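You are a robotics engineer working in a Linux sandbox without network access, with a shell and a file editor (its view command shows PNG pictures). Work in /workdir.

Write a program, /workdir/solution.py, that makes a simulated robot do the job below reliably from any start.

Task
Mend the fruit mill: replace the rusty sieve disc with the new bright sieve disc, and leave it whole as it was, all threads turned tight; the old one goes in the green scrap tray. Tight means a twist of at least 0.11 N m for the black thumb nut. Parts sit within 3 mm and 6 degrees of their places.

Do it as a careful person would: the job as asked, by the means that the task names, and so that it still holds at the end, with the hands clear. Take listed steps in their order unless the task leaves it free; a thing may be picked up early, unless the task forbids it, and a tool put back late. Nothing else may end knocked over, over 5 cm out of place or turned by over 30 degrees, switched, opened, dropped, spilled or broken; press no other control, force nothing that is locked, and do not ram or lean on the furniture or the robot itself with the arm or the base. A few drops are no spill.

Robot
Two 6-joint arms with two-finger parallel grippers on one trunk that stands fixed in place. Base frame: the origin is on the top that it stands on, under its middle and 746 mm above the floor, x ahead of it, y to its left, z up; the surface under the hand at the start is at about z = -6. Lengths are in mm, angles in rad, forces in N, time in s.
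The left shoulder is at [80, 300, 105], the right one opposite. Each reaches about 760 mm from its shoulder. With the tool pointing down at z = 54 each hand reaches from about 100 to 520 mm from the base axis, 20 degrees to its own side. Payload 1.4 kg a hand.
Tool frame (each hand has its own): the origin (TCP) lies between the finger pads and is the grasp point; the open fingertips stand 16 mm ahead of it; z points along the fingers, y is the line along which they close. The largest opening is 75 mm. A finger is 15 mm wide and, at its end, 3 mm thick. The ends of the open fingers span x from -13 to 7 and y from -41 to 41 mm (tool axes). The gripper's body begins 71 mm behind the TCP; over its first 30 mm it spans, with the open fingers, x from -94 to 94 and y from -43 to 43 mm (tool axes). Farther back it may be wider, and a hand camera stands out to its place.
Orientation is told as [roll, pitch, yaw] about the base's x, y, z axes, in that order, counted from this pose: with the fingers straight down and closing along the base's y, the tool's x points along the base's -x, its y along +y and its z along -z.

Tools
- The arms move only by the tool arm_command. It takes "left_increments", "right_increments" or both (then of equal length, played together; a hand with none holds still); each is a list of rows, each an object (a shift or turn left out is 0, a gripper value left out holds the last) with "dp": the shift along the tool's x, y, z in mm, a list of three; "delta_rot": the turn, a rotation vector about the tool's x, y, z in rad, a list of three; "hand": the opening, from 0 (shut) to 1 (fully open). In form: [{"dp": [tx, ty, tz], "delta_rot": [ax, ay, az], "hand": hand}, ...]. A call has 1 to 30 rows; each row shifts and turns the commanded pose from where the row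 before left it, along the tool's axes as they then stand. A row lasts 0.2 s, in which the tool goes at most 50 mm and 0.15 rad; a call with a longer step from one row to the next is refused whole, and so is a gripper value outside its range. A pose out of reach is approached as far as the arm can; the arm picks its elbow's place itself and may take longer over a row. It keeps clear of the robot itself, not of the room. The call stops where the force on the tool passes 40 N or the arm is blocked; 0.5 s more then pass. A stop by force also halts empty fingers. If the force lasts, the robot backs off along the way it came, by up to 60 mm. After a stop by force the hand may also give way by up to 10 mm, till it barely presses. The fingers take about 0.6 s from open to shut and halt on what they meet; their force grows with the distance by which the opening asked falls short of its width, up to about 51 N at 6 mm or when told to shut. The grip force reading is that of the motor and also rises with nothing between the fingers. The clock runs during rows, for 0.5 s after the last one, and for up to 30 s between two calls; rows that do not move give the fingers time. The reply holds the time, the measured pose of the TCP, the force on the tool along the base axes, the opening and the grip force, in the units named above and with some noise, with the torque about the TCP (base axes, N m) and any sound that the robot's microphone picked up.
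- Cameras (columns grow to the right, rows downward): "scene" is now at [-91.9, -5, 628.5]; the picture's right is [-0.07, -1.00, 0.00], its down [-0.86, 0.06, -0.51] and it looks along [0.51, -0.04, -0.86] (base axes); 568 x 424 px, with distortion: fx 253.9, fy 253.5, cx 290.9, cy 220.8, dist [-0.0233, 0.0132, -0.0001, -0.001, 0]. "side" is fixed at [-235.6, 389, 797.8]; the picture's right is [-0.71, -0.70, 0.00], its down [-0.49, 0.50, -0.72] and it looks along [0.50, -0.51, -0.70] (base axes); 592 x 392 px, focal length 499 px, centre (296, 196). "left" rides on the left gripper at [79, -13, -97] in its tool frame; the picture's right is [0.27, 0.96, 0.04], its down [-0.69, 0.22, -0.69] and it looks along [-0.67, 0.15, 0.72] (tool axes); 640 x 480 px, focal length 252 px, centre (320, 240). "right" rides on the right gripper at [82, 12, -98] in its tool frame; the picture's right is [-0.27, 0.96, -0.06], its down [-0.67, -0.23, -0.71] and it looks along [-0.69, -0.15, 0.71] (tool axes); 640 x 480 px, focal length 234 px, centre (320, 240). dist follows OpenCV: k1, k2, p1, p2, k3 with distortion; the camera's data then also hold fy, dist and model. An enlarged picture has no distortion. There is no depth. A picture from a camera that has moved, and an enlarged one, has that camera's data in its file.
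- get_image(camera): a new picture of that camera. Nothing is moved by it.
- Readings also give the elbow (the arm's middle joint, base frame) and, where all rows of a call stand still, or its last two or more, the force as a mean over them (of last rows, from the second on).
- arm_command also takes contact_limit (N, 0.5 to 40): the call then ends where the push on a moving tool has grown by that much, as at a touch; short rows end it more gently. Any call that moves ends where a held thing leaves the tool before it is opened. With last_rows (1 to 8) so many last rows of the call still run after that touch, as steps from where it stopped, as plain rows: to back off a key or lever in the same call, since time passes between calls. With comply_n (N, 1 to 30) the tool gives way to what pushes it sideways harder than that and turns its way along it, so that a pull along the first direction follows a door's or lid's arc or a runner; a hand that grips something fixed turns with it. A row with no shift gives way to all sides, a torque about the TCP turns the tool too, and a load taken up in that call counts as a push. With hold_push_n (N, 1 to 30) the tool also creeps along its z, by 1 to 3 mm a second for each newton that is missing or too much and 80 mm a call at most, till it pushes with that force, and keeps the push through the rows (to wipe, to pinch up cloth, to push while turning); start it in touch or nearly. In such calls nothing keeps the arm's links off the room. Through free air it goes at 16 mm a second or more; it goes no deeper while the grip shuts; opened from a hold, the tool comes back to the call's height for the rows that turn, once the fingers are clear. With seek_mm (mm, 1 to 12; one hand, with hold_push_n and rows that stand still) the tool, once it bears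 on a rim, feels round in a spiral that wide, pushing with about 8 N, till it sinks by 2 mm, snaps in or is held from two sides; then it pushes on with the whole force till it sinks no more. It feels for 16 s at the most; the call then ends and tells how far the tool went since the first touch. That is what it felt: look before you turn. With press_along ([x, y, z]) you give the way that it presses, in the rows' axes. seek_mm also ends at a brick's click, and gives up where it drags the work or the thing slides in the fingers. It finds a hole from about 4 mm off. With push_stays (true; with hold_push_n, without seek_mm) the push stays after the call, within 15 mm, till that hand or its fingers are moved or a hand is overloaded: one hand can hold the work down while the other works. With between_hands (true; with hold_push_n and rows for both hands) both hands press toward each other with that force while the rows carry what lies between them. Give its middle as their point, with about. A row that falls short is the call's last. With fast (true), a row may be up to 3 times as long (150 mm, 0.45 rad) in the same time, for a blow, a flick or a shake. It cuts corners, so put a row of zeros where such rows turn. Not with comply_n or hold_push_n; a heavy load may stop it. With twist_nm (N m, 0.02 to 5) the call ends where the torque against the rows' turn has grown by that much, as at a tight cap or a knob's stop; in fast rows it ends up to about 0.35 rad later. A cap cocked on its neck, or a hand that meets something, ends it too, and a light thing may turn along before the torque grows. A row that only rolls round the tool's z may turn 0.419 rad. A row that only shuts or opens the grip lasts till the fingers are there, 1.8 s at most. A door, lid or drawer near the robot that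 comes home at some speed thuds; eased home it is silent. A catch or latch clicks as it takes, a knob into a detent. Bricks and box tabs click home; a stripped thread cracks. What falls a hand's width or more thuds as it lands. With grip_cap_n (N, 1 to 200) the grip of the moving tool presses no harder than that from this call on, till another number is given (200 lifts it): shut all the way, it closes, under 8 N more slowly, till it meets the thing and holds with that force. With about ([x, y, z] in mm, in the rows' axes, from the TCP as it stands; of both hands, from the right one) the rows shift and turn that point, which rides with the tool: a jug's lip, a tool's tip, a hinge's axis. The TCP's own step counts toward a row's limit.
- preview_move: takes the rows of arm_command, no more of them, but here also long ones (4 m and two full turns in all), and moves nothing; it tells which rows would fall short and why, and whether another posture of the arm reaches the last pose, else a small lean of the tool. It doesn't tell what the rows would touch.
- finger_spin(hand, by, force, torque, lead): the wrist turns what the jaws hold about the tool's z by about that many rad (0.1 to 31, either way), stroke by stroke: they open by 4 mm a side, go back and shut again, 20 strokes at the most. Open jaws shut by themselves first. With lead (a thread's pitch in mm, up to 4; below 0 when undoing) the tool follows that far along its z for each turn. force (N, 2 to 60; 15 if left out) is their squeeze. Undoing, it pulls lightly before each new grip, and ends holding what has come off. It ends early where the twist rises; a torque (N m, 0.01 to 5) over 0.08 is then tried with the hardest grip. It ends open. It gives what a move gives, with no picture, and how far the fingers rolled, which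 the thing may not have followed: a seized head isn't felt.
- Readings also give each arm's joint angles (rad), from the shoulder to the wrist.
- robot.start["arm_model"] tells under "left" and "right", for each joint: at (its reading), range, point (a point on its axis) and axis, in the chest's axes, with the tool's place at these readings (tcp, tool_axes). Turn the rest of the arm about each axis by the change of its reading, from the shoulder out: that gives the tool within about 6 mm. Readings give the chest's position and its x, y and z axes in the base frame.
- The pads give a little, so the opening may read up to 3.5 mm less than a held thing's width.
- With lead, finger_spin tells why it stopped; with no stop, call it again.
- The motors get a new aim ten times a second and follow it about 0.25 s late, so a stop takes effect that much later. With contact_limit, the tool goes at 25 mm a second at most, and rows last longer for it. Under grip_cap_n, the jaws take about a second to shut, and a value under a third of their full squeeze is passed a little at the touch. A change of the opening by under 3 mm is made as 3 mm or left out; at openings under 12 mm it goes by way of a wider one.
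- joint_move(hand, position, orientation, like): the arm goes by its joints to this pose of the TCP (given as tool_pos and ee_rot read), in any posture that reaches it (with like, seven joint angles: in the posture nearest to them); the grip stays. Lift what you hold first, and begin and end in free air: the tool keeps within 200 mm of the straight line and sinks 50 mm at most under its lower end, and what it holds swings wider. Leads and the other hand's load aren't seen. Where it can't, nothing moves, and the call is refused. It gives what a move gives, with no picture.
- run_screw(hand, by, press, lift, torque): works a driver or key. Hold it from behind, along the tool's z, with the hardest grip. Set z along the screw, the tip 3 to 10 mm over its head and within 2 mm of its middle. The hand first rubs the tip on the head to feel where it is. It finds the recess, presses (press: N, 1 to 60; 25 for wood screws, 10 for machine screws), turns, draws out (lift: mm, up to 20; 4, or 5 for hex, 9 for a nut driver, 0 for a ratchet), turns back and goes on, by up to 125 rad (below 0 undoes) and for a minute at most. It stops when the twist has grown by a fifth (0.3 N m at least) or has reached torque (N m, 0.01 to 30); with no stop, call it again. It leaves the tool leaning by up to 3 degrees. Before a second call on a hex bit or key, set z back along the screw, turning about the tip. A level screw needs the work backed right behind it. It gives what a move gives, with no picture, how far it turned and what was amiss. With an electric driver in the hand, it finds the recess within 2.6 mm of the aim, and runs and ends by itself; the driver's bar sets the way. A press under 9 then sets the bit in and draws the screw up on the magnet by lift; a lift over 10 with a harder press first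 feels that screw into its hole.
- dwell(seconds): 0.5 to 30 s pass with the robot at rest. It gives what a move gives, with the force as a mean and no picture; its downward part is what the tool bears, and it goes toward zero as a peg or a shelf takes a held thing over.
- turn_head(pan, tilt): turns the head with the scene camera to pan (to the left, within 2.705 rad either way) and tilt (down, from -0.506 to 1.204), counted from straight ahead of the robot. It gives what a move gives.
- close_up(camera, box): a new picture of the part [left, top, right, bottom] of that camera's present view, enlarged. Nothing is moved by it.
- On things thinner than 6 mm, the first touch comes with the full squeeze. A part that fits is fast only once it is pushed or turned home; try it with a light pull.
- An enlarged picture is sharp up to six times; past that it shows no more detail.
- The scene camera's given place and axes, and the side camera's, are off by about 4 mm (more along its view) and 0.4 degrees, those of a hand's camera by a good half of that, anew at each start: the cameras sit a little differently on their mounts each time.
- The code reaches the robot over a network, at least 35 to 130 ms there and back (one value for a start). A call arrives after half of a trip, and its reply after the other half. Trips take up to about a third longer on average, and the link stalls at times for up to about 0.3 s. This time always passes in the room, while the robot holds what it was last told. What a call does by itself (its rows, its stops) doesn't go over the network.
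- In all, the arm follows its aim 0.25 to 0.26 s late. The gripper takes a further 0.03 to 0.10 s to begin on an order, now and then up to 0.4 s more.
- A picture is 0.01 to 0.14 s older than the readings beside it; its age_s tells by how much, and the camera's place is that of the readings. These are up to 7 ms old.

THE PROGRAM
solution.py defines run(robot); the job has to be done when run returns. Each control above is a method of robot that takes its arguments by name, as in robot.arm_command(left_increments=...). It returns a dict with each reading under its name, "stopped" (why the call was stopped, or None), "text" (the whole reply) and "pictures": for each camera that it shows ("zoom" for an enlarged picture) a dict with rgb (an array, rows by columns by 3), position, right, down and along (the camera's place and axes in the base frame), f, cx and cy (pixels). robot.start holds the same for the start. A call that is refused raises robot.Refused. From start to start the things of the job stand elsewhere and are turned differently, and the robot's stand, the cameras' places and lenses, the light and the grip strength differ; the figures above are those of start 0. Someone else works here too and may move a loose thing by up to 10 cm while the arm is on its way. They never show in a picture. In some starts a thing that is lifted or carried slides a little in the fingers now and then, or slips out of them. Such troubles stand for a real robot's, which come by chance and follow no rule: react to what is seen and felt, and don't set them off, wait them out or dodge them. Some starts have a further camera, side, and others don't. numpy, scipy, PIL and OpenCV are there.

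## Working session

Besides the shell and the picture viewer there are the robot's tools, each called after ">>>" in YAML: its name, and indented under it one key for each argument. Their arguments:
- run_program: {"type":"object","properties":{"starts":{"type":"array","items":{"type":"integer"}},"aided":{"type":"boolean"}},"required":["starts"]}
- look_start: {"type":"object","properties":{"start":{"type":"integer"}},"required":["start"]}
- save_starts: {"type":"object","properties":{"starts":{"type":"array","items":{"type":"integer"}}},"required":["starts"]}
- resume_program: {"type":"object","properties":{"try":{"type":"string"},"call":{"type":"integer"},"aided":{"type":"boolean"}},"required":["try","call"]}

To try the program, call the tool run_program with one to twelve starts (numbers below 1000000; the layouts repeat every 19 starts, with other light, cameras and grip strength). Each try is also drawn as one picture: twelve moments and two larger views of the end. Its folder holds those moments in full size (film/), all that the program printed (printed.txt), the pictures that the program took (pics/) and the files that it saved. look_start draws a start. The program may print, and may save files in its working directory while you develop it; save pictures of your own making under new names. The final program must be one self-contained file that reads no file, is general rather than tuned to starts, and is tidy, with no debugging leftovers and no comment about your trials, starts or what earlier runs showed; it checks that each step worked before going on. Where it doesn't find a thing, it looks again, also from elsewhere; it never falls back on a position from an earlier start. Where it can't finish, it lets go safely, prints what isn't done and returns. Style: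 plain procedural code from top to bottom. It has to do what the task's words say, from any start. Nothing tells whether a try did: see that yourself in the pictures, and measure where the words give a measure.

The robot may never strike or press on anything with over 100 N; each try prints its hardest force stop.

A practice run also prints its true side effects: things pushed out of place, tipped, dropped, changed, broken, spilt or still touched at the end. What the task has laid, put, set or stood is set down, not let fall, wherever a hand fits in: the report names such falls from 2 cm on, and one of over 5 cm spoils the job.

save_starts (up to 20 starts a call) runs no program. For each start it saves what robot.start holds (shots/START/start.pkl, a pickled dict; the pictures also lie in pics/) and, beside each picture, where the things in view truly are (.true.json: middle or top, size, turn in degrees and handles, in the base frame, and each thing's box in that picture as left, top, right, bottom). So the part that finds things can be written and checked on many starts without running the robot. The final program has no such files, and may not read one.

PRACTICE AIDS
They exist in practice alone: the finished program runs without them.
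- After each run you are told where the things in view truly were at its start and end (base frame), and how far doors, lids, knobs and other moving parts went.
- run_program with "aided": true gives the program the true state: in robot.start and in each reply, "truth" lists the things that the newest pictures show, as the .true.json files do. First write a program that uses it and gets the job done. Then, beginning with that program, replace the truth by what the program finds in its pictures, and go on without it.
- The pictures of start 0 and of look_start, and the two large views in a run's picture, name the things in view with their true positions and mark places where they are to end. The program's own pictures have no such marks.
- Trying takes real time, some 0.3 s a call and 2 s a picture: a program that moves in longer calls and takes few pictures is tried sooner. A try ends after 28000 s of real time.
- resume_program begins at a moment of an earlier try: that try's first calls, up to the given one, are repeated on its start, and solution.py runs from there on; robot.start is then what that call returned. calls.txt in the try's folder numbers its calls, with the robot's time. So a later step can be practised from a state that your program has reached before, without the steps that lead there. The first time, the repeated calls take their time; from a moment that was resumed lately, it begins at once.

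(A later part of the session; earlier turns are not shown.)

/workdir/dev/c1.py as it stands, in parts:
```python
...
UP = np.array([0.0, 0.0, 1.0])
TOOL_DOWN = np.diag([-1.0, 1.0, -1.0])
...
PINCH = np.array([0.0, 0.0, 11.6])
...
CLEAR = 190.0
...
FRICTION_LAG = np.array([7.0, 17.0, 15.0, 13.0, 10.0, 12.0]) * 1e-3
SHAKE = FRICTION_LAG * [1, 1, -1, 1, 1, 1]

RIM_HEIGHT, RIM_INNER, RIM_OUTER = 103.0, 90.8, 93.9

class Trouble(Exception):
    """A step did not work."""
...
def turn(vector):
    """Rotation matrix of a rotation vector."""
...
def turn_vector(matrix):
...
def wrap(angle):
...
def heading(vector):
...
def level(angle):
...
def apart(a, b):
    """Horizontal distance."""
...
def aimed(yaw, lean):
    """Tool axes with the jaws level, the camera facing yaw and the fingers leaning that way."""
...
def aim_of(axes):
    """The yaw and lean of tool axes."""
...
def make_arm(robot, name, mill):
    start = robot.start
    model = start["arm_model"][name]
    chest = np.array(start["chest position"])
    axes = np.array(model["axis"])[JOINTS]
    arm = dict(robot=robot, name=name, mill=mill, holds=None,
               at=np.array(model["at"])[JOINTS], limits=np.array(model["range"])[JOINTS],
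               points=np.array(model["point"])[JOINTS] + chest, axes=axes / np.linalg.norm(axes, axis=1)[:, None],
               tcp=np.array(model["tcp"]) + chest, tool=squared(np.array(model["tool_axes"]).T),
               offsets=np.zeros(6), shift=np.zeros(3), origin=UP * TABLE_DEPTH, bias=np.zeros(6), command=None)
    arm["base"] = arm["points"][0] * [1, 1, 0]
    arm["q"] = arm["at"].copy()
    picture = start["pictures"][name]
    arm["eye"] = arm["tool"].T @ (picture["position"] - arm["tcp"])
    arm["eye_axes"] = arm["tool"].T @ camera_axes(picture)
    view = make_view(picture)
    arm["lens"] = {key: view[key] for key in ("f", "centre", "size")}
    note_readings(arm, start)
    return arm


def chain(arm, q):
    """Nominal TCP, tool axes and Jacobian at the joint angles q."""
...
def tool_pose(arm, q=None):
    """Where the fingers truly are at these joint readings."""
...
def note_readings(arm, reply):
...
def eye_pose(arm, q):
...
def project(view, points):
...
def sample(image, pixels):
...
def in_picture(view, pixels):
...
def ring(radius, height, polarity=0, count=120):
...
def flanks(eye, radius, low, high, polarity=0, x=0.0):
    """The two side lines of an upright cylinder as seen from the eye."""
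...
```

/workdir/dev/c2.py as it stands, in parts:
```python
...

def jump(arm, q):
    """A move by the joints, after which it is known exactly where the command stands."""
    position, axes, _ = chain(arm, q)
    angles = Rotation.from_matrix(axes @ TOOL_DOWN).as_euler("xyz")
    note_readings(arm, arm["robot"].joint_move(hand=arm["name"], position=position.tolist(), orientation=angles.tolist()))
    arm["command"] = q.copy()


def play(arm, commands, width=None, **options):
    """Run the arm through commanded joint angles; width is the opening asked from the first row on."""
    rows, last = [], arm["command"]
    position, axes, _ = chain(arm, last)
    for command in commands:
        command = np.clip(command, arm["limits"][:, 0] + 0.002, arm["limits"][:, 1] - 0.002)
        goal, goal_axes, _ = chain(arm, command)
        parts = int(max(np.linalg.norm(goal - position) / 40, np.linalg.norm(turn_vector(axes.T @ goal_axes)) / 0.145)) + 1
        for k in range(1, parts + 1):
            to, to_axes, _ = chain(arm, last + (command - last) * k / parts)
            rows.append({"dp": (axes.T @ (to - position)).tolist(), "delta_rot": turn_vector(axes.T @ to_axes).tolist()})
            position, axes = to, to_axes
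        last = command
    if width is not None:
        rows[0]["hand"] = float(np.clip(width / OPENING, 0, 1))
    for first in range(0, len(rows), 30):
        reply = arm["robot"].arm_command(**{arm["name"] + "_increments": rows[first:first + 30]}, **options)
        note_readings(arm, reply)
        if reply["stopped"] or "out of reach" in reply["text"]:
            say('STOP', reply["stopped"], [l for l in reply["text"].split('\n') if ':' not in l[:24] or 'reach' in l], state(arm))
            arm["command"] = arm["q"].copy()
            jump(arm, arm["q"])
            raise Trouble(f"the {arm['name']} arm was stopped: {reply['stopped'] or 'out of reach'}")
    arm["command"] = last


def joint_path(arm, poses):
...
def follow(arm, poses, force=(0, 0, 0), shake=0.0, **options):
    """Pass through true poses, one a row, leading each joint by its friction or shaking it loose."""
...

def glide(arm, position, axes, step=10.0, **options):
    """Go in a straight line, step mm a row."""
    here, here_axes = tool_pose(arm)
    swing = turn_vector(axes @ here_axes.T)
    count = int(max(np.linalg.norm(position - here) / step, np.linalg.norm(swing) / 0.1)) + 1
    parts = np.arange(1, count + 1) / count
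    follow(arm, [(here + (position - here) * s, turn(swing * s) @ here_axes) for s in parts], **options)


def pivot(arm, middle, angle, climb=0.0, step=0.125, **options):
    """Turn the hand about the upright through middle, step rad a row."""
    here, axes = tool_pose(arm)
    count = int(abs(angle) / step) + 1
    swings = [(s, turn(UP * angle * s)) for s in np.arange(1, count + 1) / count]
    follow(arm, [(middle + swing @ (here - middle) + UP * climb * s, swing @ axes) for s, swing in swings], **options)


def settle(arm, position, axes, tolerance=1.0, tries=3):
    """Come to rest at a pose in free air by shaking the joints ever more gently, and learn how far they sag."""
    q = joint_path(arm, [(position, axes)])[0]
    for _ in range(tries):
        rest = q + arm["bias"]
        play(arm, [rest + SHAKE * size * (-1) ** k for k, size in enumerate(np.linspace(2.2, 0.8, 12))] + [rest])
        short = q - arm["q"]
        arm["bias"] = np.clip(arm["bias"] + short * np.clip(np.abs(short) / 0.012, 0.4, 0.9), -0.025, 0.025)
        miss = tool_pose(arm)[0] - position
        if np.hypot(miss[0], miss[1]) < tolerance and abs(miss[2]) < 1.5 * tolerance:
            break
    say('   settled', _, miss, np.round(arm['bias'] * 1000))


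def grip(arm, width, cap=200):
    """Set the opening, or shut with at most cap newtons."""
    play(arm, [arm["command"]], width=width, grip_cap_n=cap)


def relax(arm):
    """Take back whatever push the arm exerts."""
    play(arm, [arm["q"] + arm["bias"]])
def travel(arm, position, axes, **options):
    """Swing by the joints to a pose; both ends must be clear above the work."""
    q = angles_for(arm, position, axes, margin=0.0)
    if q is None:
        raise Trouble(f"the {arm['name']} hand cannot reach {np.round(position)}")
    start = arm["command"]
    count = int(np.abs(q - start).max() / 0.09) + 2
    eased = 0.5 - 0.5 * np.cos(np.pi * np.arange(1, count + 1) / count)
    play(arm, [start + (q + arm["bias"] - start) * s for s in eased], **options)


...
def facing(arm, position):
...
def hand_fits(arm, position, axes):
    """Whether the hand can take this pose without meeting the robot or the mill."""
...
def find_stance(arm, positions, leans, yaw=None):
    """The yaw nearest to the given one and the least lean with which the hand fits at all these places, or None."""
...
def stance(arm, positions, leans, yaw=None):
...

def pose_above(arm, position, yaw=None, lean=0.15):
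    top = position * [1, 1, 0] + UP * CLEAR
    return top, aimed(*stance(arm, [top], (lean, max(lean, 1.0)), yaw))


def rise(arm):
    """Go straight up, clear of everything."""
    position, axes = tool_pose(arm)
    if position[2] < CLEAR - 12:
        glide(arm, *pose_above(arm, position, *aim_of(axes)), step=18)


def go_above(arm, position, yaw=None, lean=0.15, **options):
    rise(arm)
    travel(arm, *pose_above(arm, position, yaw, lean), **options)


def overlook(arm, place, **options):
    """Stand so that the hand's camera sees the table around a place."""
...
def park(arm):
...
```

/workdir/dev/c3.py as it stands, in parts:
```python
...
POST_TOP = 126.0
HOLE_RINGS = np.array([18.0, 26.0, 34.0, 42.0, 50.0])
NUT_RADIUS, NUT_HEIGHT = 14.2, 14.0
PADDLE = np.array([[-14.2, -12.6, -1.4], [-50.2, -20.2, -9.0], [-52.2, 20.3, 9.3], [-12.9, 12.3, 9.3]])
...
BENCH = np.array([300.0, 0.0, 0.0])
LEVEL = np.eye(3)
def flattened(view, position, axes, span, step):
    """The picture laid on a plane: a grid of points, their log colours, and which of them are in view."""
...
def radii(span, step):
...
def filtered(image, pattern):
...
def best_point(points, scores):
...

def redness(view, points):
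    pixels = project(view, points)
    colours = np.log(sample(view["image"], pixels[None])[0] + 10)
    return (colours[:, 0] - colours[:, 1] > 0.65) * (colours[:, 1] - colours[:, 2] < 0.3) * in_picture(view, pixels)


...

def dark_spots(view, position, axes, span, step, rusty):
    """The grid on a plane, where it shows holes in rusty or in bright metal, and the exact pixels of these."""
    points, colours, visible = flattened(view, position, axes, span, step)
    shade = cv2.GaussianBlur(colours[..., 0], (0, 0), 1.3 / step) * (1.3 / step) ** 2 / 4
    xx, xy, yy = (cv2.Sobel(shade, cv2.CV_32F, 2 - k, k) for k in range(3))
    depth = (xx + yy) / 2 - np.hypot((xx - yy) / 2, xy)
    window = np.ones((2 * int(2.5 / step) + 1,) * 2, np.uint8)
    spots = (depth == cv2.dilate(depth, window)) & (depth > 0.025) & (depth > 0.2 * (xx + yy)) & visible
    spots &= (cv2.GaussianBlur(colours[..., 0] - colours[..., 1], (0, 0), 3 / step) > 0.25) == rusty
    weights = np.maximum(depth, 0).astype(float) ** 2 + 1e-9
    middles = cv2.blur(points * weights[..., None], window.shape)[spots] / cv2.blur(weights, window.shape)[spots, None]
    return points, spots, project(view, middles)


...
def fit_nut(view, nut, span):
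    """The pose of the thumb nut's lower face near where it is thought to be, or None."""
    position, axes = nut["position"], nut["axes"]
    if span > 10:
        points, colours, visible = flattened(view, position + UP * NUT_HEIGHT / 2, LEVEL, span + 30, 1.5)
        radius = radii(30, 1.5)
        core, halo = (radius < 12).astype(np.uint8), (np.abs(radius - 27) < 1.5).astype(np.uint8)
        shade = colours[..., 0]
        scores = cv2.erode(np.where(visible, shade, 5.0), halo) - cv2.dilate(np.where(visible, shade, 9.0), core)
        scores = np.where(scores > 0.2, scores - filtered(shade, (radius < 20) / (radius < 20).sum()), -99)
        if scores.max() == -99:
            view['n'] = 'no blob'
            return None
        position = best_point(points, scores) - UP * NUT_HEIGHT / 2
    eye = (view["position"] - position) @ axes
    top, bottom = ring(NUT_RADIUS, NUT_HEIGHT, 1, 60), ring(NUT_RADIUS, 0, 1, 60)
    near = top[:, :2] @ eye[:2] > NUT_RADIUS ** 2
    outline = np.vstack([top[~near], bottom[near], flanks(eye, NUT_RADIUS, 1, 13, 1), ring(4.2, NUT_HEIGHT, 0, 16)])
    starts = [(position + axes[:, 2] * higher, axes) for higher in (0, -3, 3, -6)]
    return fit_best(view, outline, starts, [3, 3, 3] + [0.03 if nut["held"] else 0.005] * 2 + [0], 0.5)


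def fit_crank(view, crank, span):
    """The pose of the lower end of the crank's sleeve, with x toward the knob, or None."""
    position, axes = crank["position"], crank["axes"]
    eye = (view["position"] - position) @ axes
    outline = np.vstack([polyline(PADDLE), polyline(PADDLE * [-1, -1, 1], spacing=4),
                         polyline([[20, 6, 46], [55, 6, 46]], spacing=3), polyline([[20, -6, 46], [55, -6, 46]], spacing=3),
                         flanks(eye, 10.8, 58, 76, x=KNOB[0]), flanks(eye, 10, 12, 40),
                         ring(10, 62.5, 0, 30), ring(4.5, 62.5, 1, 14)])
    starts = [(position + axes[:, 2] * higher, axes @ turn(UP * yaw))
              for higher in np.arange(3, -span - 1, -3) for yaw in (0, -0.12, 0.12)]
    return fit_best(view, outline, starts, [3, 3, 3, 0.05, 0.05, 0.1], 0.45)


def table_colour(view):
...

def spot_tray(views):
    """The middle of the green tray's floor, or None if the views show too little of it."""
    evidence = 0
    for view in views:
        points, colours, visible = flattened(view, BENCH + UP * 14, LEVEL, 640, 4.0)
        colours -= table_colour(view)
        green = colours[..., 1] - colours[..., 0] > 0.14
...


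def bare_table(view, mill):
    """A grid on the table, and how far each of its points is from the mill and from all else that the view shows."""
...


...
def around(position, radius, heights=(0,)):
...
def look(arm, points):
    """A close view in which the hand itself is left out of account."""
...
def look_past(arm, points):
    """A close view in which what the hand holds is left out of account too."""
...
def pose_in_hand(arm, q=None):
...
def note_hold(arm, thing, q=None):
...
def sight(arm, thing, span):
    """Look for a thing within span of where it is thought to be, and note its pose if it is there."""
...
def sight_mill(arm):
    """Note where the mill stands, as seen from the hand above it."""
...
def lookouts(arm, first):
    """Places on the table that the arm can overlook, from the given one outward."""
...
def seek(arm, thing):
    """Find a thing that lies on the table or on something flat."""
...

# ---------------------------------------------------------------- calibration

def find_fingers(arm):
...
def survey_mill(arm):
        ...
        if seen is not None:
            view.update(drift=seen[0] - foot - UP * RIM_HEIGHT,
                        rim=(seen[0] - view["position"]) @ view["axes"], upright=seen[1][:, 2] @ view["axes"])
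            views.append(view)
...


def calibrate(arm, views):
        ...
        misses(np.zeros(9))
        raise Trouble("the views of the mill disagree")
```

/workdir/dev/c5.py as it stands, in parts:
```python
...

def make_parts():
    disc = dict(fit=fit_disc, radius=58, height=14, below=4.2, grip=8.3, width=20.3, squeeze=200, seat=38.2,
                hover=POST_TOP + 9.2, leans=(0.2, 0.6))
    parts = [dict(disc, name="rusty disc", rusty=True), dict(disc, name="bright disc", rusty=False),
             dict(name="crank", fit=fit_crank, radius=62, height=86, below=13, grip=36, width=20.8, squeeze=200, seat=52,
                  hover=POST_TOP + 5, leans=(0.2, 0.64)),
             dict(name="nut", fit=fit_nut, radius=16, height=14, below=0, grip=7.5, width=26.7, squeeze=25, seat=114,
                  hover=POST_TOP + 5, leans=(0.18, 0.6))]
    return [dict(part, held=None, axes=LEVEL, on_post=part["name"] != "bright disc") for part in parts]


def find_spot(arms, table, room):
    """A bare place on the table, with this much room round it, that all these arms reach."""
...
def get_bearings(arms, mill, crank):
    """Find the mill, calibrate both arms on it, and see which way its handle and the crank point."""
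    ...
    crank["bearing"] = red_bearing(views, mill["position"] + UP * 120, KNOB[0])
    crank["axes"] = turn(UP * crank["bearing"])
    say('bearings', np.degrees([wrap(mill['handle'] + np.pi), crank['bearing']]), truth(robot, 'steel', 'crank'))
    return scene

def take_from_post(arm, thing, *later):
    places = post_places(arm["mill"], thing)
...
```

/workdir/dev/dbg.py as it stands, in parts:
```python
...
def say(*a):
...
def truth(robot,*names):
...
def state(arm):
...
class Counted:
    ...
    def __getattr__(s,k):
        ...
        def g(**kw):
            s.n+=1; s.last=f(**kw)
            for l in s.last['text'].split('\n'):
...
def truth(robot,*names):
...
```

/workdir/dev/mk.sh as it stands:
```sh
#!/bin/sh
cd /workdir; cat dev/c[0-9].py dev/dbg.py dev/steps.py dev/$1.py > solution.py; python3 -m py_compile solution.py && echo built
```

```bash
cd /workdir; python3 - <<'EOF'
def sub(p,a,b,new):
    s=open(p).read(); i=s.index(a); j=s.index(b,i+1) if b else len(s); open(p,'w').write(s[:i]+new+s[j:])
def rep(p,a,b):
    s=open(p).read(); assert s.count(a)==1,(p,a,s.count(a)); open(p,'w').write(s.replace(a,b))
open('dev/ed.py','w').write('''def sub(p,a,b,new):
    p='/workdir/dev/'+p; s=open(p).read(); i=s.index(a); j=s.index(b,i+1) if b else len(s); open(p,'w').write(s[:i]+new+s[j:])
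def rep(p,a,b):
    p='/workdir/dev/'+p; s=open(p).read(); assert s.count(a)==1,(p,a,s.count(a)); open(p,'w').write(s.replace(a,b))
''')
exec(open('dev/ed.py').read())
rep('c1.py','SHAKE = FRICTION_LAG * [1, 1, -1, 1, 1, 1]\n','SHAKE = FRICTION_LAG * [1, 1, -1, 1, 1, 1]\nSAG = np.array([0.0, -4.0, -3.0, 0.0, 0.0, 0.0]) * 1e-3\n')
rep('c1.py','bias=np.zeros(6)','bias=SAG')
sub('c2.py','def jump','def play','''def jump(arm, q):
    """A move by the joints, after which it is known exactly where the command stands."""
    position, axes, _ = chain(arm, q)
    angles = Rotation.from_matrix(axes @ TOOL_DOWN).as_euler("xyz")
    note_readings(arm, arm["robot"].joint_move(hand=arm["name"], position=position.tolist(), orientation=angles.tolist(),
                                               like=np.insert(q, 2, 0.0).tolist()))
    arm["command"] = q.copy()


def pin_command(arm):
    """Do away with the drift that many increments leave in the command."""
    try:
        jump(arm, arm["command"])
    except arm["robot"].Refused as refusal:
        say('PIN REFUSED', refusal)


''')
rep('c2.py','''            jump(arm, arm["q"])\n''','''            pin_command(arm)\n''')
sub('c2.py','def glide','def pivot','''def glide(arm, position, axes, step=10.0, **options):
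    """Go in a straight line, step mm a row at most, slowing down at the end."""
    here, here_axes = tool_pose(arm)
    swing = turn_vector(axes @ here_axes.T)
    count = int(max(np.linalg.norm(position - here) / step, np.linalg.norm(swing) / 0.1)) + 1
    parts = np.r_[np.arange(1, count), count - np.array([0.5, 0.15, 0] if step > 5 else [0])] / count
    follow(arm, [(here + (position - here) * s, turn(swing * s) @ here_axes) for s in parts], **options)


''')
sub('c2.py','def settle','def grip','''def settle(arm, position, axes, tolerance=1.0, tries=3):
    """Come to rest at a pose in free air by shaking the joints ever more gently, and learn how far they sag.
    The shoulder sticks too hard for that, so the elbow and the wrist make up for where it has stopped."""
    q = joint_path(arm, [(position, axes)])[0]
    tip = arm["holds"]["held"][0] if arm["holds"] else np.zeros(3)
    jacobian = chain(arm, q + arm["offsets"])[2]
    shifts = jacobian[:3] + np.cross(jacobian[3:].T, axes @ (PINCH + tip)).T
    idle = np.r_[0, 1, np.linalg.lstsq(shifts[:, 2:4], -shifts[:, 1], rcond=None)[0], 0, 0]
    for _ in range(tries):
        rest = q + idle * np.clip(arm["q"][1] - q[1], -0.014, 0.014) + arm["bias"]
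        play(arm, [rest + SHAKE * size * (-1) ** k for k, size in enumerate(np.linspace(2.2, 0.8, 12))] + [rest])
        short = q - arm["q"] + idle * (arm["q"][1] - q[1])
        arm["bias"] = np.clip(arm["bias"] + short * np.clip(np.abs(short) / 0.012, 0.4, 0.8), SAG - 0.012, SAG + 0.012)
        here, here_axes = tool_pose(arm)
        miss = here + here_axes @ tip - position - axes @ tip
        if np.hypot(miss[0], miss[1]) < tolerance and abs(miss[2]) < 1 + tolerance:
            break
    say('   settled', _, miss, np.round(arm['bias'] * 1000), round((arm["q"][1] - q[1]) * 1000))


''')
rep('c2.py','''    play(arm, [start + (q + arm["bias"] - start) * s for s in eased], **options)
''','''    arm["bias"] = SAG
    play(arm, [start + (q + SAG - start) * s for s in eased], **options)
''')
rep('c2.py','''    travel(arm, *pose_above(arm, position, yaw, lean), **options)
''','''    travel(arm, *pose_above(arm, position, yaw, lean), **options)
    pin_command(arm)
''')
rep('c2.py','''    top = position * [1, 1, 0] + UP * CLEAR
''','''    top = position * [1, 1, 0] + UP * clear_height(arm)
''')
rep('c2.py','if position[2] < CLEAR - 12:','if position[2] < clear_height(arm) - 12:')
rep('c2.py','def pose_above','''def clear_height(arm):
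    """How high the fingers must be to pass over the mill with what they hold."""
    thing = arm["holds"]
    return CLEAR + (max(0, thing["held"][0][2] + thing["below"] - 32) if thing else 0)


def pose_above''')
rep('c3.py','''top, bottom = ring(NUT_RADIUS, NUT_HEIGHT, 1, 60), ring(NUT_RADIUS, 0, 1, 60)''','''top, bottom = ring(NUT_RADIUS, NUT_HEIGHT, 1, 60), ring(NUT_RADIUS, NUT_COLLAR, 1, 60)''')
rep('c3.py','flanks(eye, NUT_RADIUS, 1, 13, 1), ring(4.2, NUT_HEIGHT, 0, 16)','flanks(eye, NUT_RADIUS, 5, 13, 1), ring(4.25, NUT_HEIGHT, 0, 20)')
rep('c3.py','NUT_RADIUS, NUT_HEIGHT = 14.2, 14.0','NUT_RADIUS, NUT_HEIGHT, NUT_COLLAR = 14.15, 14.0, 4.0')
rep('c3.py','''    starts = [(position + axes[:, 2] * higher, axes @ turn(UP * yaw))
              for higher in np.arange(3, -span - 1, -3) for yaw in (0, -0.12, 0.12)]''','''    starts = [(position + axes[:, 2] * higher, axes @ turn(UP * yaw))
              for higher in np.arange(3, -span - 1, -3) for yaw in (0, -0.12, 0.12, -0.24, 0.24)]''')
sub('c3.py','def redness','def dark_spots','''def colours_at(view, points):
    """The log colours of those of the points that are in view, and which these are."""
    pixels = project(view, points)
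    return np.log(sample(view["image"], pixels[None])[0] + 10), in_picture(view, pixels)


def red_bearing(views, middle, radius):
    """In which direction from a point something red stands at this distance."""
    circle = ring(radius, 0, count=360)[:, :3]
    votes = 0
    for view in views:
        colours, visible = colours_at(view, circle + middle)
        votes += np.clip(colours @ [1, -2, 1] - 0.2, 0, 0.2) * visible
    if votes.max() < 0.03:
        raise Trouble("the mill's red grips are not to be seen")
    return heading(circle[gaussian_filter1d(votes, 8, mode="wrap").argmax()])


''')
sub('c3.py','def spot_tray','def bare_table','''def is_green(colours, view):
    return (colours - table_colour(view)) @ [-1, 1, 0] > 0.14


def spot_tray(view):
    """How much of the green tray a view shows, and the middle of its floor."""
    points, colours, visible = flattened(view, BENCH + UP * 14, LEVEL, 640, 4.0)
    like_table = np.abs((colours - table_colour(view)).mean(2)) < 0.35
    pattern = np.clip((110 - radii(112, 4.0)) / 35, 0, 1)
    scores = filtered(visible * np.where(is_green(colours, view), 1.0, -1.0 * like_table), pattern / pattern.sum())
    say('tray', scores.max(), best_point(points, scores))
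    return scores.max(), best_point(points, scores) - UP * 10


''')
rep('c3.py','''            view.update(drift=seen[0] - foot - UP * RIM_HEIGHT,
                        rim=(seen[0] - view["position"]) @ view["axes"], upright=seen[1][:, 2] @ view["axes"])''','''            view.update(rim=(seen[0] - view["position"]) @ view["axes"], upright=seen[1][:, 2] @ view["axes"])''')
rep('c3.py','''        raise Trouble("the views of the mill disagree")
''','''        raise Trouble("the views of the mill disagree")
    for view in views:
        view["position"], view["axes"] = eye_pose(arm, view["q"])
''')
rep('c3.py','''# ---------------------------------------------------------------- calibration
''','''def seek_tray(arm, tray):
    for place in lookouts(arm, tray["position"]):
        overlook(arm, place)
        share, middle = spot_tray(look_past(arm, around(place, 400)))
        if share > 0.8:
            tray["position"] = middle
            return
    raise Trouble("the scrap tray is not to be found")


def lies_in_tray(arm, position):
    """Whether there is green all round a disc at this position."""
    view = look(arm, around(position, 400))
    colours, visible = colours_at(view, ring(63, -2)[:, :3] + position)
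    say('  green round it', is_green(colours, view)[visible].mean(), visible.mean())
    return is_green(colours, view)[visible].sum() > 0.75 * visible.sum()


# ---------------------------------------------------------------- calibration
''')
EOF
cat > dev/c4.py <<'EOF'


# ---------------------------------------------------------------- handling

SPREAD = 46.0
PALM = 73.0
THREAD_START = 121.5
RISE_PER_RAD = 1.25 / (2 * np.pi)


def pinch_point(thing):
    return thing["position"] + UP * thing["grip"]


def post_places(mill, thing):
    """Where the fingers are with a thing seated in the mill, and with it just over the post."""
    return [mill["position"] + UP * (height + thing["grip"]) for height in (thing["seat"], thing["hover"] + 3)]


def table_places(point):
    return [point * [1, 1, 0] + UP * height for height in (12, 75)]


def common_lean(arm, leans, *tasks):
    """The least lean of the fingers with which the hand fits at each set of places, or None."""
    for lean in np.arange(leans[0], leans[1] + 0.001, 0.04):
        if all(find_stance(arm, places, (lean,)) for places in tasks):
            return lean
    return None


def held_lean(arm):
    """The lean of the fingers at which the held thing is upright."""
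    up = arm["holds"]["held"][1][:, 2]
    return np.arctan2(-up[0], -up[2])


def held_height(arm):
    return pose_in_hand(arm)[0][2] - arm["mill"]["position"][2]


def hand_for(arm, position, yaw):
    """The pose of the hand that has the held thing upright at this position."""
    offset, turned = arm["holds"]["held"]
    axes = aimed(yaw, held_lean(arm))
    axes = turn(np.cross(axes @ turned[:, 2], UP)) @ axes
    return position - axes @ offset, axes


def has_width_of(arm, thing):
    return abs(arm["width"] - thing["width"]) < 3.5


def shut_on(arm, thing):
    grip(arm, 0, thing["squeeze"])
    say('  shut', thing['name'], state(arm))
    if not has_width_of(arm, thing):
        raise Trouble(f"the fingers missed the {thing['name']}")
    note_hold(arm, thing)


def let_go(arm):
    thing = arm["holds"]
    relax(arm)
    if thing:
        thing["position"], thing["axes"] = pose_in_hand(arm)
        arm["holds"] = thing["held"] = None
    grip(arm, SPREAD)


def check_hold(arm):
    """See how the held thing now sits in the fingers."""
    thing = arm["holds"]
    if not has_width_of(arm, thing):
        raise Trouble(f"the {thing['name']} has slipped out")
    if not sight(arm, thing, 10):
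        say('  NOT SEEN IN HAND', thing['name'])
    say('   held', thing['held'][0], round(held_lean(arm), 3), thing['held'][1][1, 2].round(3))


def pick_up(arm, thing, leans, *later):
    """Take a thing from the table, in such a way that it can be brought upright to the later places."""
    places = table_places(thing["position"])
    lean = common_lean(arm, leans, places, *later)
    if lean is None:
        raise Trouble(f"the {thing['name']} is out of the {arm['name']} hand's reach")
    yaw = stance(arm, places, (lean,))[0]
    axes = aimed(yaw, lean)
    go_above(arm, places[0], yaw, lean)
    for height, step, span in ((55, 20, 40), (22, 10, 12), (1, 4, 5)):
        glide(arm, pinch_point(thing) + UP * height, axes, step, width=SPREAD)
        if height < 50:
            settle(arm, pinch_point(thing) + UP * (height - 1), axes, 1.5, 2)
        if not sight(arm, thing, span):
            raise Trouble(f"the {thing['name']} is not where it was")
    if np.linalg.norm(tool_pose(arm)[0] - pinch_point(thing)) > 1.3:
        settle(arm, pinch_point(thing), axes, 1.0, 1)
    shut_on(arm, thing)
    glide(arm, pinch_point(thing) + UP * 40, axes, 8)


def touch_down(arm, position, axes, depth):
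    """Feel downward from a pose, by depth at most, until something bears the hand."""
    give = 4 + apart(position, arm["base"]) / 55
    for drop in np.arange(6, depth + give + 6, 6):
        glide(arm, position - UP * drop, axes, 2, shake=1.5)
        say('   down', drop, tool_pose(arm)[0] - position + UP * drop)
        if tool_pose(arm)[0][2] > position[2] - drop + give:
            return
    raise Trouble(f"nothing bears the {arm['holds']['name']}")


def lower_onto(arm, spot):
    """Stand the held thing on a level surface."""
    thing = arm["holds"]
    yaw, lean = stance(arm, table_places(spot), (held_lean(arm), held_lean(arm) + 0.1))
    go_above(arm, spot, yaw, lean)
    check_hold(arm)
    position, axes = hand_for(arm, spot + UP * (thing["below"] + 20), yaw)
    glide(arm, position, axes, 15)
    settle(arm, position, axes, 2.0, 2)
    touch_down(arm, position, axes, 45)


def leave(arm):
    """Let go of a thing that has been stood down, and see that it stays."""
    thing = arm["holds"]
    let_go(arm)
    say('  set down', thing['name'], thing['position'] - UP * thing['below'])
    position, axes = tool_pose(arm)
    glide(arm, position + UP * 40, axes, 8)
    if not sight(arm, thing, 8):
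        raise Trouble(f"the {thing['name']} does not lie where it was put")


def hover_over_post(arm, yaw, lean):
    mill, axes = arm["mill"], aimed(yaw, lean)
    go_above(arm, mill["position"], yaw, lean, width=SPREAD)
    sight_mill(arm)
    glide(arm, mill["position"] + UP * 146, axes)
    settle(arm, mill["position"] + UP * 146, axes, 1.5, 2)
    sight_mill(arm)


def sight_on_post(arm, thing, height):
    """How high a thing sits on the post, if it is there at about this height."""
    mill = arm["mill"]
    thing["position"], thing["axes"] = mill["position"] + UP * height, turn(UP * thing["bearing"])
    if not sight(arm, thing, 5) or apart(thing["position"], mill["position"]) > 4 or thing["axes"][2, 2] < np.cos(0.09):
        raise Trouble(f"the {thing['name']} is not on the post")
    say('   on post', thing['position'] - mill['position'] - UP * thing['seat'])
    return thing["position"][2] - mill["position"][2]


def grip_on_post(arm, thing, height, yaw, lean):
    """From just over the post, take hold of a thing that sits on it at this height."""
    mill, axes = arm["mill"], aimed(yaw, lean)
    point = mill["position"] + UP * max(height + thing["grip"], POST_TOP - PALM / np.cos(lean))
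    glide(arm, point + UP * 3, axes, 6)
    settle(arm, point, axes, 1.0, 2)
    thing["position"] = mill["position"] + UP * height
    shut_on(arm, thing)


def turn_to(arm, yaw, **options):
    """Turn the hand on the spot."""
    position, axes = tool_pose(arm)
    ahead = facing(arm, position)
    pivot(arm, position, wrap(yaw - ahead) - wrap(aim_of(axes)[0] - ahead), **options)


def draw_off(arm):
    """Draw the held thing up off the post."""
    thing = arm["holds"]
    position, axes = tool_pose(arm)
    for _ in range(12):
        if held_height(arm) > thing["hover"]:
            check_hold(arm)
        way = thing["hover"] - held_height(arm)
        if way < 0:
            thing["on_post"] = False
            sight_mill(arm)
            return rise(arm)
        position[2] = tool_pose(arm)[0][2] + min(way + 6, 30)
        glide(arm, position, axes, 4, shake=1.0)
        say('   up', round(position[2]), tool_pose(arm)[0] - position)
    raise Trouble(f"the {thing['name']} sticks on the post")


def put_on_post(arm, wished_yaw=None):
    """Bring the held thing over the post and lower it until the post has entered its bore."""
    thing, mill = arm["holds"], arm["mill"]
    yaw, lean = stance(arm, post_places(mill, thing), (held_lean(arm), held_lean(arm) + 0.1), wished_yaw)
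    go_above(arm, mill["position"], yaw, lean)
    for _ in range(3):
        for tolerance in (1.5, 0.7):
            check_hold(arm)
            sight_mill(arm)
            position, axes = hand_for(arm, mill["position"] + UP * thing["hover"], yaw)
            if np.linalg.norm(position - tool_pose(arm)[0]) > 5:
                glide(arm, position + UP * 2, axes, 6)
            settle(arm, position, axes, tolerance)
        say('  over post', truth(arm['robot'], thing['name'].split()[0], 'steel'))
        glide(arm, position - UP * 17, axes, 1.5, shake=1.3)
        say('  lowered', round(held_height(arm) - thing['hover'], 1), tool_pose(arm)[0] - position)
        if held_height(arm) > thing["hover"] - 8:
            follow(arm, [(position - UP * 15 + level(0.6 * k) * 0.13 * k, axes) for k in range(28)], shake=1.3)
            say('  SPIRAL', round(held_height(arm) - thing['hover'], 1), tool_pose(arm)[0] - position)
        if held_height(arm) < thing["hover"] - 8:
            thing["on_post"] = True
            return
        glide(arm, position + UP * 3, axes, 4)
    raise Trouble(f"the {thing['name']} does not go onto the post")


def seat(arm, yaw):
    """Slide the held thing down the post, leave it there and see that it sits."""
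    thing, mill = arm["holds"], arm["mill"]
    carried = aim_of(tool_pose(arm)[1])[0]
    for height in np.linspace(held_height(arm), thing["seat"] + 10, 4)[1:]:
        glide(arm, *hand_for(arm, mill["position"] + UP * height, carried), 4, shake=1.0)
        say('   slid', round(height), pose_in_hand(arm)[0] - mill['position'] - UP * height)
    turn_to(arm, yaw)
    touch_down(arm, *hand_for(arm, mill["position"] + UP * (thing["seat"] + 5), yaw), 15)
    say('  seated', held_height(arm) - thing['seat'])
    let_go(arm)
    glide(arm, mill["position"] + UP * 146, tool_pose(arm)[1], 8)
    sight_mill(arm)
    if abs(sight_on_post(arm, thing, thing["seat"]) - thing["seat"]) > 2.5:
        raise Trouble(f"the {thing['name']} has not gone all the way down")


# ---------------------------------------------------------------- the nut

def nut_strokes(arm, nut):
    """The lean, and the lowest and highest yaw, with which the hand can turn the nut."""
    places = post_places(arm["mill"], nut)
    ahead = facing(arm, places[0])
    for swing in (1.5, 1.3, 1.1, 0.9, 0.7, 0.5):
        for lean in np.arange(0.18, 0.6 - 0.25 * swing, 0.04):
            if all(hand_fits(arm, place, aimed(ahead + swing * part, lean)) for part in (0, 1, -1, 0.5, -0.5) for place in places):
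                return lean, ahead - swing, ahead + swing
    raise Trouble("the mill is out of reach")


def grip_nut_anew(arm, nut, yaw, lean):
    """Open, swing back to a yaw and shut on the nut again."""
    let_go(arm)
    turn_to(arm, yaw)
    pin_command(arm)
    sight_mill(arm)
    nut["position"], nut["axes"] = arm["mill"]["position"] + UP * nut["level"], LEVEL
    settle(arm, pinch_point(nut), aimed(yaw, lean), 1.0, 2)
    shut_on(arm, nut)


def turn_nut(arm, nut, angle, **options):
    """Turn the held nut, going along with its thread."""
    climb = np.clip(nut["level"] + angle * RISE_PER_RAD, nut["seat"], THREAD_START) - nut["level"]
    pivot(arm, tool_pose(arm)[0], angle, climb, **options)
    nut["level"] += climb


def comes_off(arm):
    """Whether the held nut follows a light pull."""
    position, axes = tool_pose(arm)
    follow(arm, [(position + UP * 8, axes)] * 6, shake=1.2)
    say('  pulled', tool_pose(arm)[0] - position, truth(arm['robot'], 'nut', 'steel'))
    return tool_pose(arm)[0][2] - position[2] > 4.0


def unscrew(arm, nut):
    lean, low, high = nut_strokes(arm, nut)
    say('strokes', lean, high - low)
    hover_over_post(arm, low, lean)
    nut["level"] = sight_on_post(arm, nut, nut["level"])
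    grip_on_post(arm, nut, nut["level"], low, lean)
    for _ in range(int(60 / (high - low))):
        turn_nut(arm, nut, high - low)
        say('  turned', state(arm))
        if nut["level"] > THREAD_START - 2 and comes_off(arm):
            return
        grip_nut_anew(arm, nut, low, lean)
    raise Trouble("the nut does not come off")


def screw_tight(arm, nut):
    lean, low, high = nut_strokes(arm, nut)
    nut["level"] = THREAD_START
    turned = 0
    y0 = truth(arm['robot'], 'steel')[0][2]
    while turned < 55:
        grip_nut_anew(arm, nut, high, lean)
        parts = 1 if turned < 31 else 12
        for _ in range(parts):
            turn_nut(arm, nut, (low - high) / parts, force=(0, 0, -3 if turned < 7 else 0))
            turned += (high - low) / parts
            T = truth(arm['robot'], 'nut', 'steel', 'crank')
            say('  screwed', round(turned, 2), state(arm), T[0][1][2], [t[2] for t in T])
            if abs(T[1][2] - y0) > 12 or abs(arm['reply'][arm['name'] + '_ft_torque'][2]) > 0.5:
                return
EOF
python3 - <<'EOF'
exec(open('/workdir/dev/ed.py').read())
sub('c5.py','def make_parts','def find_spot','''def make_parts():
    disc = dict(fit=fit_disc, radius=58, height=14, below=4.2, grip=8.3, width=20.3, squeeze=200, seat=38.2, hover=POST_TOP + 9.2)
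    parts = [dict(disc, name="rusty disc", rusty=True), dict(disc, name="bright disc", rusty=False),
             dict(name="crank", fit=fit_crank, radius=62, height=86, below=13, grip=36, width=20.8, squeeze=200, seat=52,
                  hover=POST_TOP + 5),
             dict(name="nut", fit=fit_nut, radius=16, height=14, below=0, grip=8, width=26.7, squeeze=25, seat=114,
                  hover=POST_TOP + 5, level=115)]
    return [dict(part, held=None, axes=LEVEL, bearing=0.0, on_post=part["name"] != "bright disc") for part in parts]


''')
sub('c5.py','def take_from_post',None,'''def recover(arm):
    """After a trouble: keep hold only of what is being carried, and go clear."""
    thing = arm["holds"]
    relax(arm)
    if not thing or thing["on_post"] or not has_width_of(arm, thing):
        let_go(arm)
    rise(arm)


def attempt(step, arm, *arguments):
    """Do a step, beginning it anew after a trouble."""
    for last in (False, False, False, False, True):
        try:
            return step(arm, *arguments)
        except (Trouble, arm["robot"].Refused) as trouble:
            if last:
                raise
            print(f"Trying again: {trouble}.")
            say('RETRY', trouble, truth(arm['robot'], 'nut', 'crank', 'rusty', 'bright', 'steel'))
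            recover(arm)


def fetch(arm, thing, leans, *later):
    if arm["holds"] is not thing:
        seek(arm, thing)
        pick_up(arm, thing, leans, *later)


def move_to_spot(arm, thing, spot):
    fetch(arm, thing, TABLE_LEANS, table_places(spot))
    lower_onto(arm, spot)
    leave(arm)


def take_nut_off(arm, nut, spot):
    if nut["on_post"]:
        unscrew(arm, nut)
        draw_off(arm)
    move_to_spot(arm, nut, spot)


def lift_crank(arm, crank):
    places = post_places(arm["mill"], crank)
    for lean in np.arange(0.2, 0.65, 0.04):
        carry = hand_fits(arm, places[0], aimed(crank["bearing"], lean)) and find_stance(arm, places, (lean,), crank["bearing"])
        if carry:
            break
    else:
        raise Trouble("the crank is out of reach")
    say('crank stance', wrap(crank['bearing'] - facing(arm, places[0])), wrap(carry[0] - crank['bearing']), lean)
    hover_over_post(arm, crank["bearing"], lean)
    sight_on_post(arm, crank, crank["seat"])
    crank["bearing"] = heading(crank["axes"][:, 0])
    grip_on_post(arm, crank, crank["seat"], crank["bearing"], lean)
    turn_to(arm, carry[0], climb=3)
    draw_off(arm)
    park(arm)


def scrap(arm, disc, tray):
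    seek_tray(arm, tray)
    if disc["on_post"]:
        yaw, lean = stance(arm, post_places(arm["mill"], disc), (BOWL_LEANS[1] - 0.04, BOWL_LEANS[1]))
        hover_over_post(arm, yaw, lean)
        grip_on_post(arm, disc, sight_on_post(arm, disc, disc["seat"]), yaw, lean)
        draw_off(arm)
    fetch(arm, disc, TABLE_LEANS, table_places(tray["position"]))
    lower_onto(arm, tray["position"])
    if not lies_in_tray(arm, pose_in_hand(arm)[0]):
        raise Trouble("the scrap tray is not where it was")
    leave(arm)


def put_disc_in(arm, disc):
    fetch(arm, disc, BOWL_LEANS, post_places(arm["mill"], disc))
    put_on_post(arm)
    seat(arm, aim_of(tool_pose(arm)[1])[0])


def put_crank_back(arm, crank):
    put_on_post(arm, crank["bearing"])
    seat(arm, crank["bearing"] + aim_of(tool_pose(arm)[1])[0] - heading(pose_in_hand(arm)[1][:, 0]))


def start_nut(arm, nut):
    fetch(arm, nut, TABLE_LEANS, post_places(arm["mill"], nut))
    put_on_post(arm)
''')
rep('c4.py','PALM = 73.0\n','PALM = 73.0\nBOWL_LEANS = (0.2, 0.4)\nTABLE_LEANS = (0.2, 0.8)\n')
rep('c5.py','''    crank["axes"] = turn(UP * crank["bearing"])\n''','')
rep('dbg.py',"s.n+=1; s.last=f(**kw)","s.n+=1; s.last=dict(dict(time=s.last['time']),**f(**kw))")
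EOF
cat > dev/steps.py <<'EOF'
def s_setup(S):
    robot=S['robot']; mill=dict(position=BENCH,handle=0.0)
    arms=[make_arm(robot,h,mill) for h in('left','right')]
    old,new,crank,nut=make_parts()
    scene=get_bearings(arms,mill,crank)
    tray=dict(position=spot_tray(scene)[1])
    worker,holder=sorted(arms,key=lambda a:apart(a['base'],tray['position']))
    new['position']=holder['base']+[270,0,0]
    table=bare_table(scene,mill); relay=find_spot(arms,table,70)
    table=(table[0],np.minimum(table[1],np.linalg.norm(table[0]-relay,axis=2)-70))
    turner=min(arms,key=lambda a:apart(a['base'],mill['position']))
    spot=find_spot([turner],table,40); say('spots',relay,spot,turner['name'])
    S.update(mill=mill,old=old,new=new,crank=crank,nut=nut,worker=worker,holder=holder,turner=turner,tray=tray,relay=relay,spot=spot)
def s_relay(S):
    attempt(move_to_spot,S['holder'],S['new'],S['relay']); park(S['holder']); say(truth(S['robot'],'bright'))
def s_unscrew(S):
    attempt(take_nut_off,S['turner'],S['nut'],S['spot']); park(S['turner']); say(truth(S['robot'],'nut'))
def s_crankoff(S): attempt(lift_crank,S['holder'],S['crank'])
def s_scrap(S): attempt(scrap,S['worker'],S['old'],S['tray']); say(truth(S['robot'],'rusty','tray'))
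def s_newdisc(S): attempt(put_disc_in,S['worker'],S['new']); park(S['worker']); say(truth(S['robot'],'bright','steel'))
def s_crankon(S): put_crank_back(S['holder'],S['crank']); park(S['holder']); say(truth(S['robot'],'crank','steel'))
def s_nuton(S): attempt(start_nut,S['turner'],S['nut']); say(truth(S['robot'],'nut','steel'))
def s_screw(S): screw_tight(S['turner'],S['nut']); let_go(S['turner']); park(S['turner'])
STEPS=[s_setup,s_relay,s_unscrew,s_crankoff,s_scrap,s_newdisc,s_crankon,s_nuton,s_screw]
EOF
dev/mk.sh e11; python3 -m pyflakes solution.py 2>&1 | head
```

```text
built
python3.13: No module named pyflakes
```

>>> run_program:
  starts: [0,2,3,4,6,8]
  aided: true

```text
start 0: the program ran to its end; ended at 543 s after 273 calls; force stops 0; side effects: none; picture: runs/019_start0/film.png
truly, at the start (base frame, mm): steel fruit mill middle [329.0, -112.0, 57.0], turned -51.0 degrees; bright sieve disc middle [217.0, 179.0, 12.0], turned 43.0 degrees; paddle crank middle [364.0, -154.0, 83.0], turned -51.0 degrees; black thumb nut middle [355.0, -144.0, 115.0], turned -51.0 degrees; rusty sieve disc middle [355.0, -144.0, 37.0], turned -51.0 degrees; scrap top [436.0, -374.0, -2.0], turned -74.0 degrees; green scrap tray middle [436.0, -374.0, 5.0], turned -74.0 degrees; sieve board middle [242.0, 166.0, -1.0], turned -60.0 degrees; fruit mill leaflet middle [667.0, -389.0, 127.0], turned -73.0 degrees
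truly, at the end (base frame, mm): steel fruit mill middle [329.0, -112.0, 57.0], turned -50.0 degrees; bright sieve disc middle [152.0, -80.0, 3.0], turned -43.0 degrees; paddle crank middle [378.0, -171.0, 131.0], turned -52.0 degrees; black thumb nut middle [134.0, 41.0, 1.0], turned -26.0 degrees; rusty sieve disc middle [355.0, -144.0, 37.0], turned -50.0 degrees; scrap top [436.0, -374.0, -2.0], turned -74.0 degrees; green scrap tray middle [436.0, -374.0, 5.0], turned -74.0 degrees; sieve board middle [242.0, 166.0, -1.0], turned -60.0 degrees; fruit mill leaflet middle [667.0, -389.0, 127.0], turned -73.0 degrees
Trying again: the left hand cannot reach [ 351. -142.  170.].
Trying again: the crank is not on the post.
Trying again: the crank is not on the post.
Trying again: the crank is not on the post.
FAILED s_crankoff the crank is not on the post

start 2: the program ran to its end; ended at 962 s after 454 calls; force stops 0; side effects: none; picture: runs/019_start2/film.png
truly, at the start (base frame, mm): steel fruit mill middle [263.0, -8.0, 55.0], turned -74.0 degrees; bright sieve disc middle [302.0, 263.0, 10.0], turned 55.0 degrees; paddle crank middle [278.0, -61.0, 80.0], turned -74.0 degrees; black thumb nut middle [275.0, -49.0, 115.0], turned -93.0 degrees; rusty sieve disc middle [275.0, -49.0, 35.0], turned -74.0 degrees; scrap top [268.0, -355.0, -4.0], turned -65.0 degrees; fruit mill leaflet middle [538.0, -318.0, 124.0], turned -94.0 degrees; sieve board middle [300.0, 254.0, -4.0], turned -93.0 degrees; green scrap tray middle [268.0, -355.0, 3.0], turned -65.0 degrees
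truly, at the end (base frame, mm): steel fruit mill middle [268.0, -6.0, 55.0], turned -86.0 degrees; bright sieve disc middle [271.0, -48.0, 35.0], turned -109.0 degrees; paddle crank middle [271.0, -61.0, 80.0], turned -86.0 degrees; black thumb nut middle [270.0, -48.0, 113.0], turned -92.0 degrees; rusty sieve disc middle [268.0, -359.0, 5.0], turned -170.0 degrees; scrap top [268.0, -355.0, -4.0], turned -65.0 degrees; green scrap tray middle [268.0, -355.0, 3.0], turned -65.0 degrees; sieve board middle [300.0, 254.0, -4.0], turned -93.0 degrees; fruit mill leaflet middle [538.0, -318.0, 124.0], turned -94.0 degrees

start 3: the program ran to its end; ended at 675 s after 325 calls; force stops 0; side effects: none; picture: runs/019_start3/film.png
truly, at the start (base frame, mm): steel fruit mill middle [299.0, 53.0, 60.0], turned -158.0 degrees; bright sieve disc middle [367.0, 302.0, 15.0], turned -173.0 degrees; paddle crank middle [248.0, 33.0, 86.0], turned -158.0 degrees; black thumb nut middle [260.0, 38.0, 118.0], turned -158.0 degrees; rusty sieve disc middle [260.0, 38.0, 40.0], turned -158.0 degrees; scrap top [271.0, -271.0, 1.0], turned -81.0 degrees; sieve board middle [355.0, 304.0, 2.0], turned -106.0 degrees; fruit mill leaflet middle [574.0, -294.0, 130.0], turned -93.0 degrees; green scrap tray middle [271.0, -271.0, 8.0], turned -81.0 degrees
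truly, at the end (base frame, mm): steel fruit mill middle [299.0, 52.0, 60.0], turned -158.0 degrees; bright sieve disc middle [261.0, 37.0, 40.0], turned 42.0 degrees; paddle crank middle [249.0, 32.0, 86.0], turned -157.0 degrees; black thumb nut middle [491.0, 171.0, 4.0], turned -145.0 degrees; rusty sieve disc middle [269.0, -280.0, 10.0], turned 103.0 degrees; scrap top [271.0, -271.0, 1.0], turned -81.0 degrees; sieve board middle [355.0, 304.0, 2.0], turned -106.0 degrees; green scrap tray middle [271.0, -271.0, 8.0], turned -81.0 degrees; fruit mill leaflet middle [574.0, -294.0, 130.0], turned -93.0 degrees
FAILED s_crankon the left hand cannot reach [250.  39. 143.]

start 4: the program ran to its end; ended at 1143 s after 565 calls; force stops 0; side effects: none; picture: runs/019_start4/film.png
truly, at the start (base frame, mm): steel fruit mill middle [325.0, 57.0, 57.0], turned -117.0 degrees; bright sieve disc middle [357.0, 316.0, 12.0], turned 75.0 degrees; paddle crank middle [300.0, 8.0, 82.0], turned -117.0 degrees; black thumb nut middle [306.0, 19.0, 115.0], turned -117.0 degrees; rusty sieve disc middle [306.0, 19.0, 37.0], turned -117.0 degrees; scrap top [290.0, -263.0, -2.0], turned -119.0 degrees; sieve board middle [376.0, 320.0, -2.0], turned -127.0 degrees; fruit mill leaflet middle [535.0, -294.0, 127.0], turned -106.0 degrees; green scrap tray middle [290.0, -263.0, 5.0], turned -119.0 degrees
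truly, at the end (base frame, mm): steel fruit mill middle [328.0, 56.0, 57.0], turned -131.0 degrees; bright sieve disc middle [300.0, 24.0, 37.0], turned -86.0 degrees; paddle crank middle [292.0, 14.0, 82.0], turned -130.0 degrees; black thumb nut middle [300.0, 24.0, 115.0], turned -151.0 degrees; rusty sieve disc middle [289.0, -272.0, 7.0], turned 165.0 degrees; scrap top [290.0, -263.0, -2.0], turned -119.0 degrees; green scrap tray middle [290.0, -263.0, 5.0], turned -119.0 degrees; sieve board middle [376.0, 320.0, -2.0], turned -127.0 degrees; fruit mill leaflet middle [535.0, -294.0, 127.0], turned -106.0 degrees
Trying again: the nut is not where it was.
Trying again: the nut is not where it was.
Trying again: the nut is not where it was.
Trying again: the nut is not where it was.

start 6: the program ran to its end; ended at 1016 s after 494 calls; force stops 0; side effects: none; picture: runs/019_start6/film.png
truly, at the start (base frame, mm): steel fruit mill middle [289.0, 66.0, 57.0], turned -34.0 degrees; bright sieve disc middle [239.0, 374.0, 12.0], turned -165.0 degrees; paddle crank middle [335.0, 35.0, 82.0], turned -34.0 degrees; black thumb nut middle [324.0, 42.0, 115.0], turned 127.0 degrees; rusty sieve disc middle [324.0, 42.0, 37.0], turned -34.0 degrees; scrap top [327.0, -235.0, -2.0], turned -76.0 degrees; green scrap tray middle [327.0, -235.0, 5.0], turned -76.0 degrees; sieve board middle [235.0, 365.0, -2.0], turned -120.0 degrees; fruit mill leaflet middle [608.0, -147.0, 126.0], turned -84.0 degrees
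truly, at the end (base frame, mm): steel fruit mill middle [291.0, 78.0, 57.0], turned -51.0 degrees; bright sieve disc middle [318.0, 45.0, 37.0], turned 32.0 degrees; paddle crank middle [325.0, 35.0, 82.0], turned -52.0 degrees; black thumb nut middle [317.0, 45.0, 115.0], turned -87.0 degrees; rusty sieve disc middle [327.0, -237.0, 7.0], turned -73.0 degrees; scrap top [327.0, -235.0, -2.0], turned -76.0 degrees; sieve board middle [235.0, 365.0, -2.0], turned -120.0 degrees; green scrap tray middle [327.0, -235.0, 5.0], turned -76.0 degrees

start 8: the program ran to its end; ended at 993 s after 493 calls; force stops 0; side effects: none; picture: runs/019_start8/film.png
truly, at the start (base frame, mm): steel fruit mill middle [300.0, -32.0, 54.0], turned -59.0 degrees; bright sieve disc middle [287.0, 275.0, 9.0], turned -115.0 degrees; paddle crank middle [328.0, -79.0, 79.0], turned -59.0 degrees; black thumb nut middle [322.0, -68.0, 113.0], turned 65.0 degrees; rusty sieve disc middle [322.0, -68.0, 34.0], turned -59.0 degrees; scrap top [403.0, -275.0, -5.0], turned -89.0 degrees; green scrap tray middle [403.0, -275.0, 2.0], turned -89.0 degrees; sieve board middle [296.0, 274.0, -5.0], turned -32.0 degrees; fruit mill leaflet middle [649.0, -274.0, 123.0], turned -70.0 degrees
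truly, at the end (base frame, mm): steel fruit mill middle [305.0, -27.0, 54.0], turned -77.0 degrees; bright sieve disc middle [315.0, -68.0, 34.0], turned 93.0 degrees; paddle crank middle [318.0, -80.0, 79.0], turned -79.0 degrees; black thumb nut middle [315.0, -68.0, 112.0], turned -128.0 degrees; rusty sieve disc middle [404.0, -277.0, 4.0], turned -107.0 degrees; scrap top [403.0, -275.0, -5.0], turned -89.0 degrees; sieve board middle [296.0, 274.0, -5.0], turned -32.0 degrees; green scrap tray middle [403.0, -275.0, 2.0], turned -89.0 degrees
Trying again: the right arm was stopped: stopped in row 5 (right hand): the held thing left the tool; the commanded pose is now the measured one.
```

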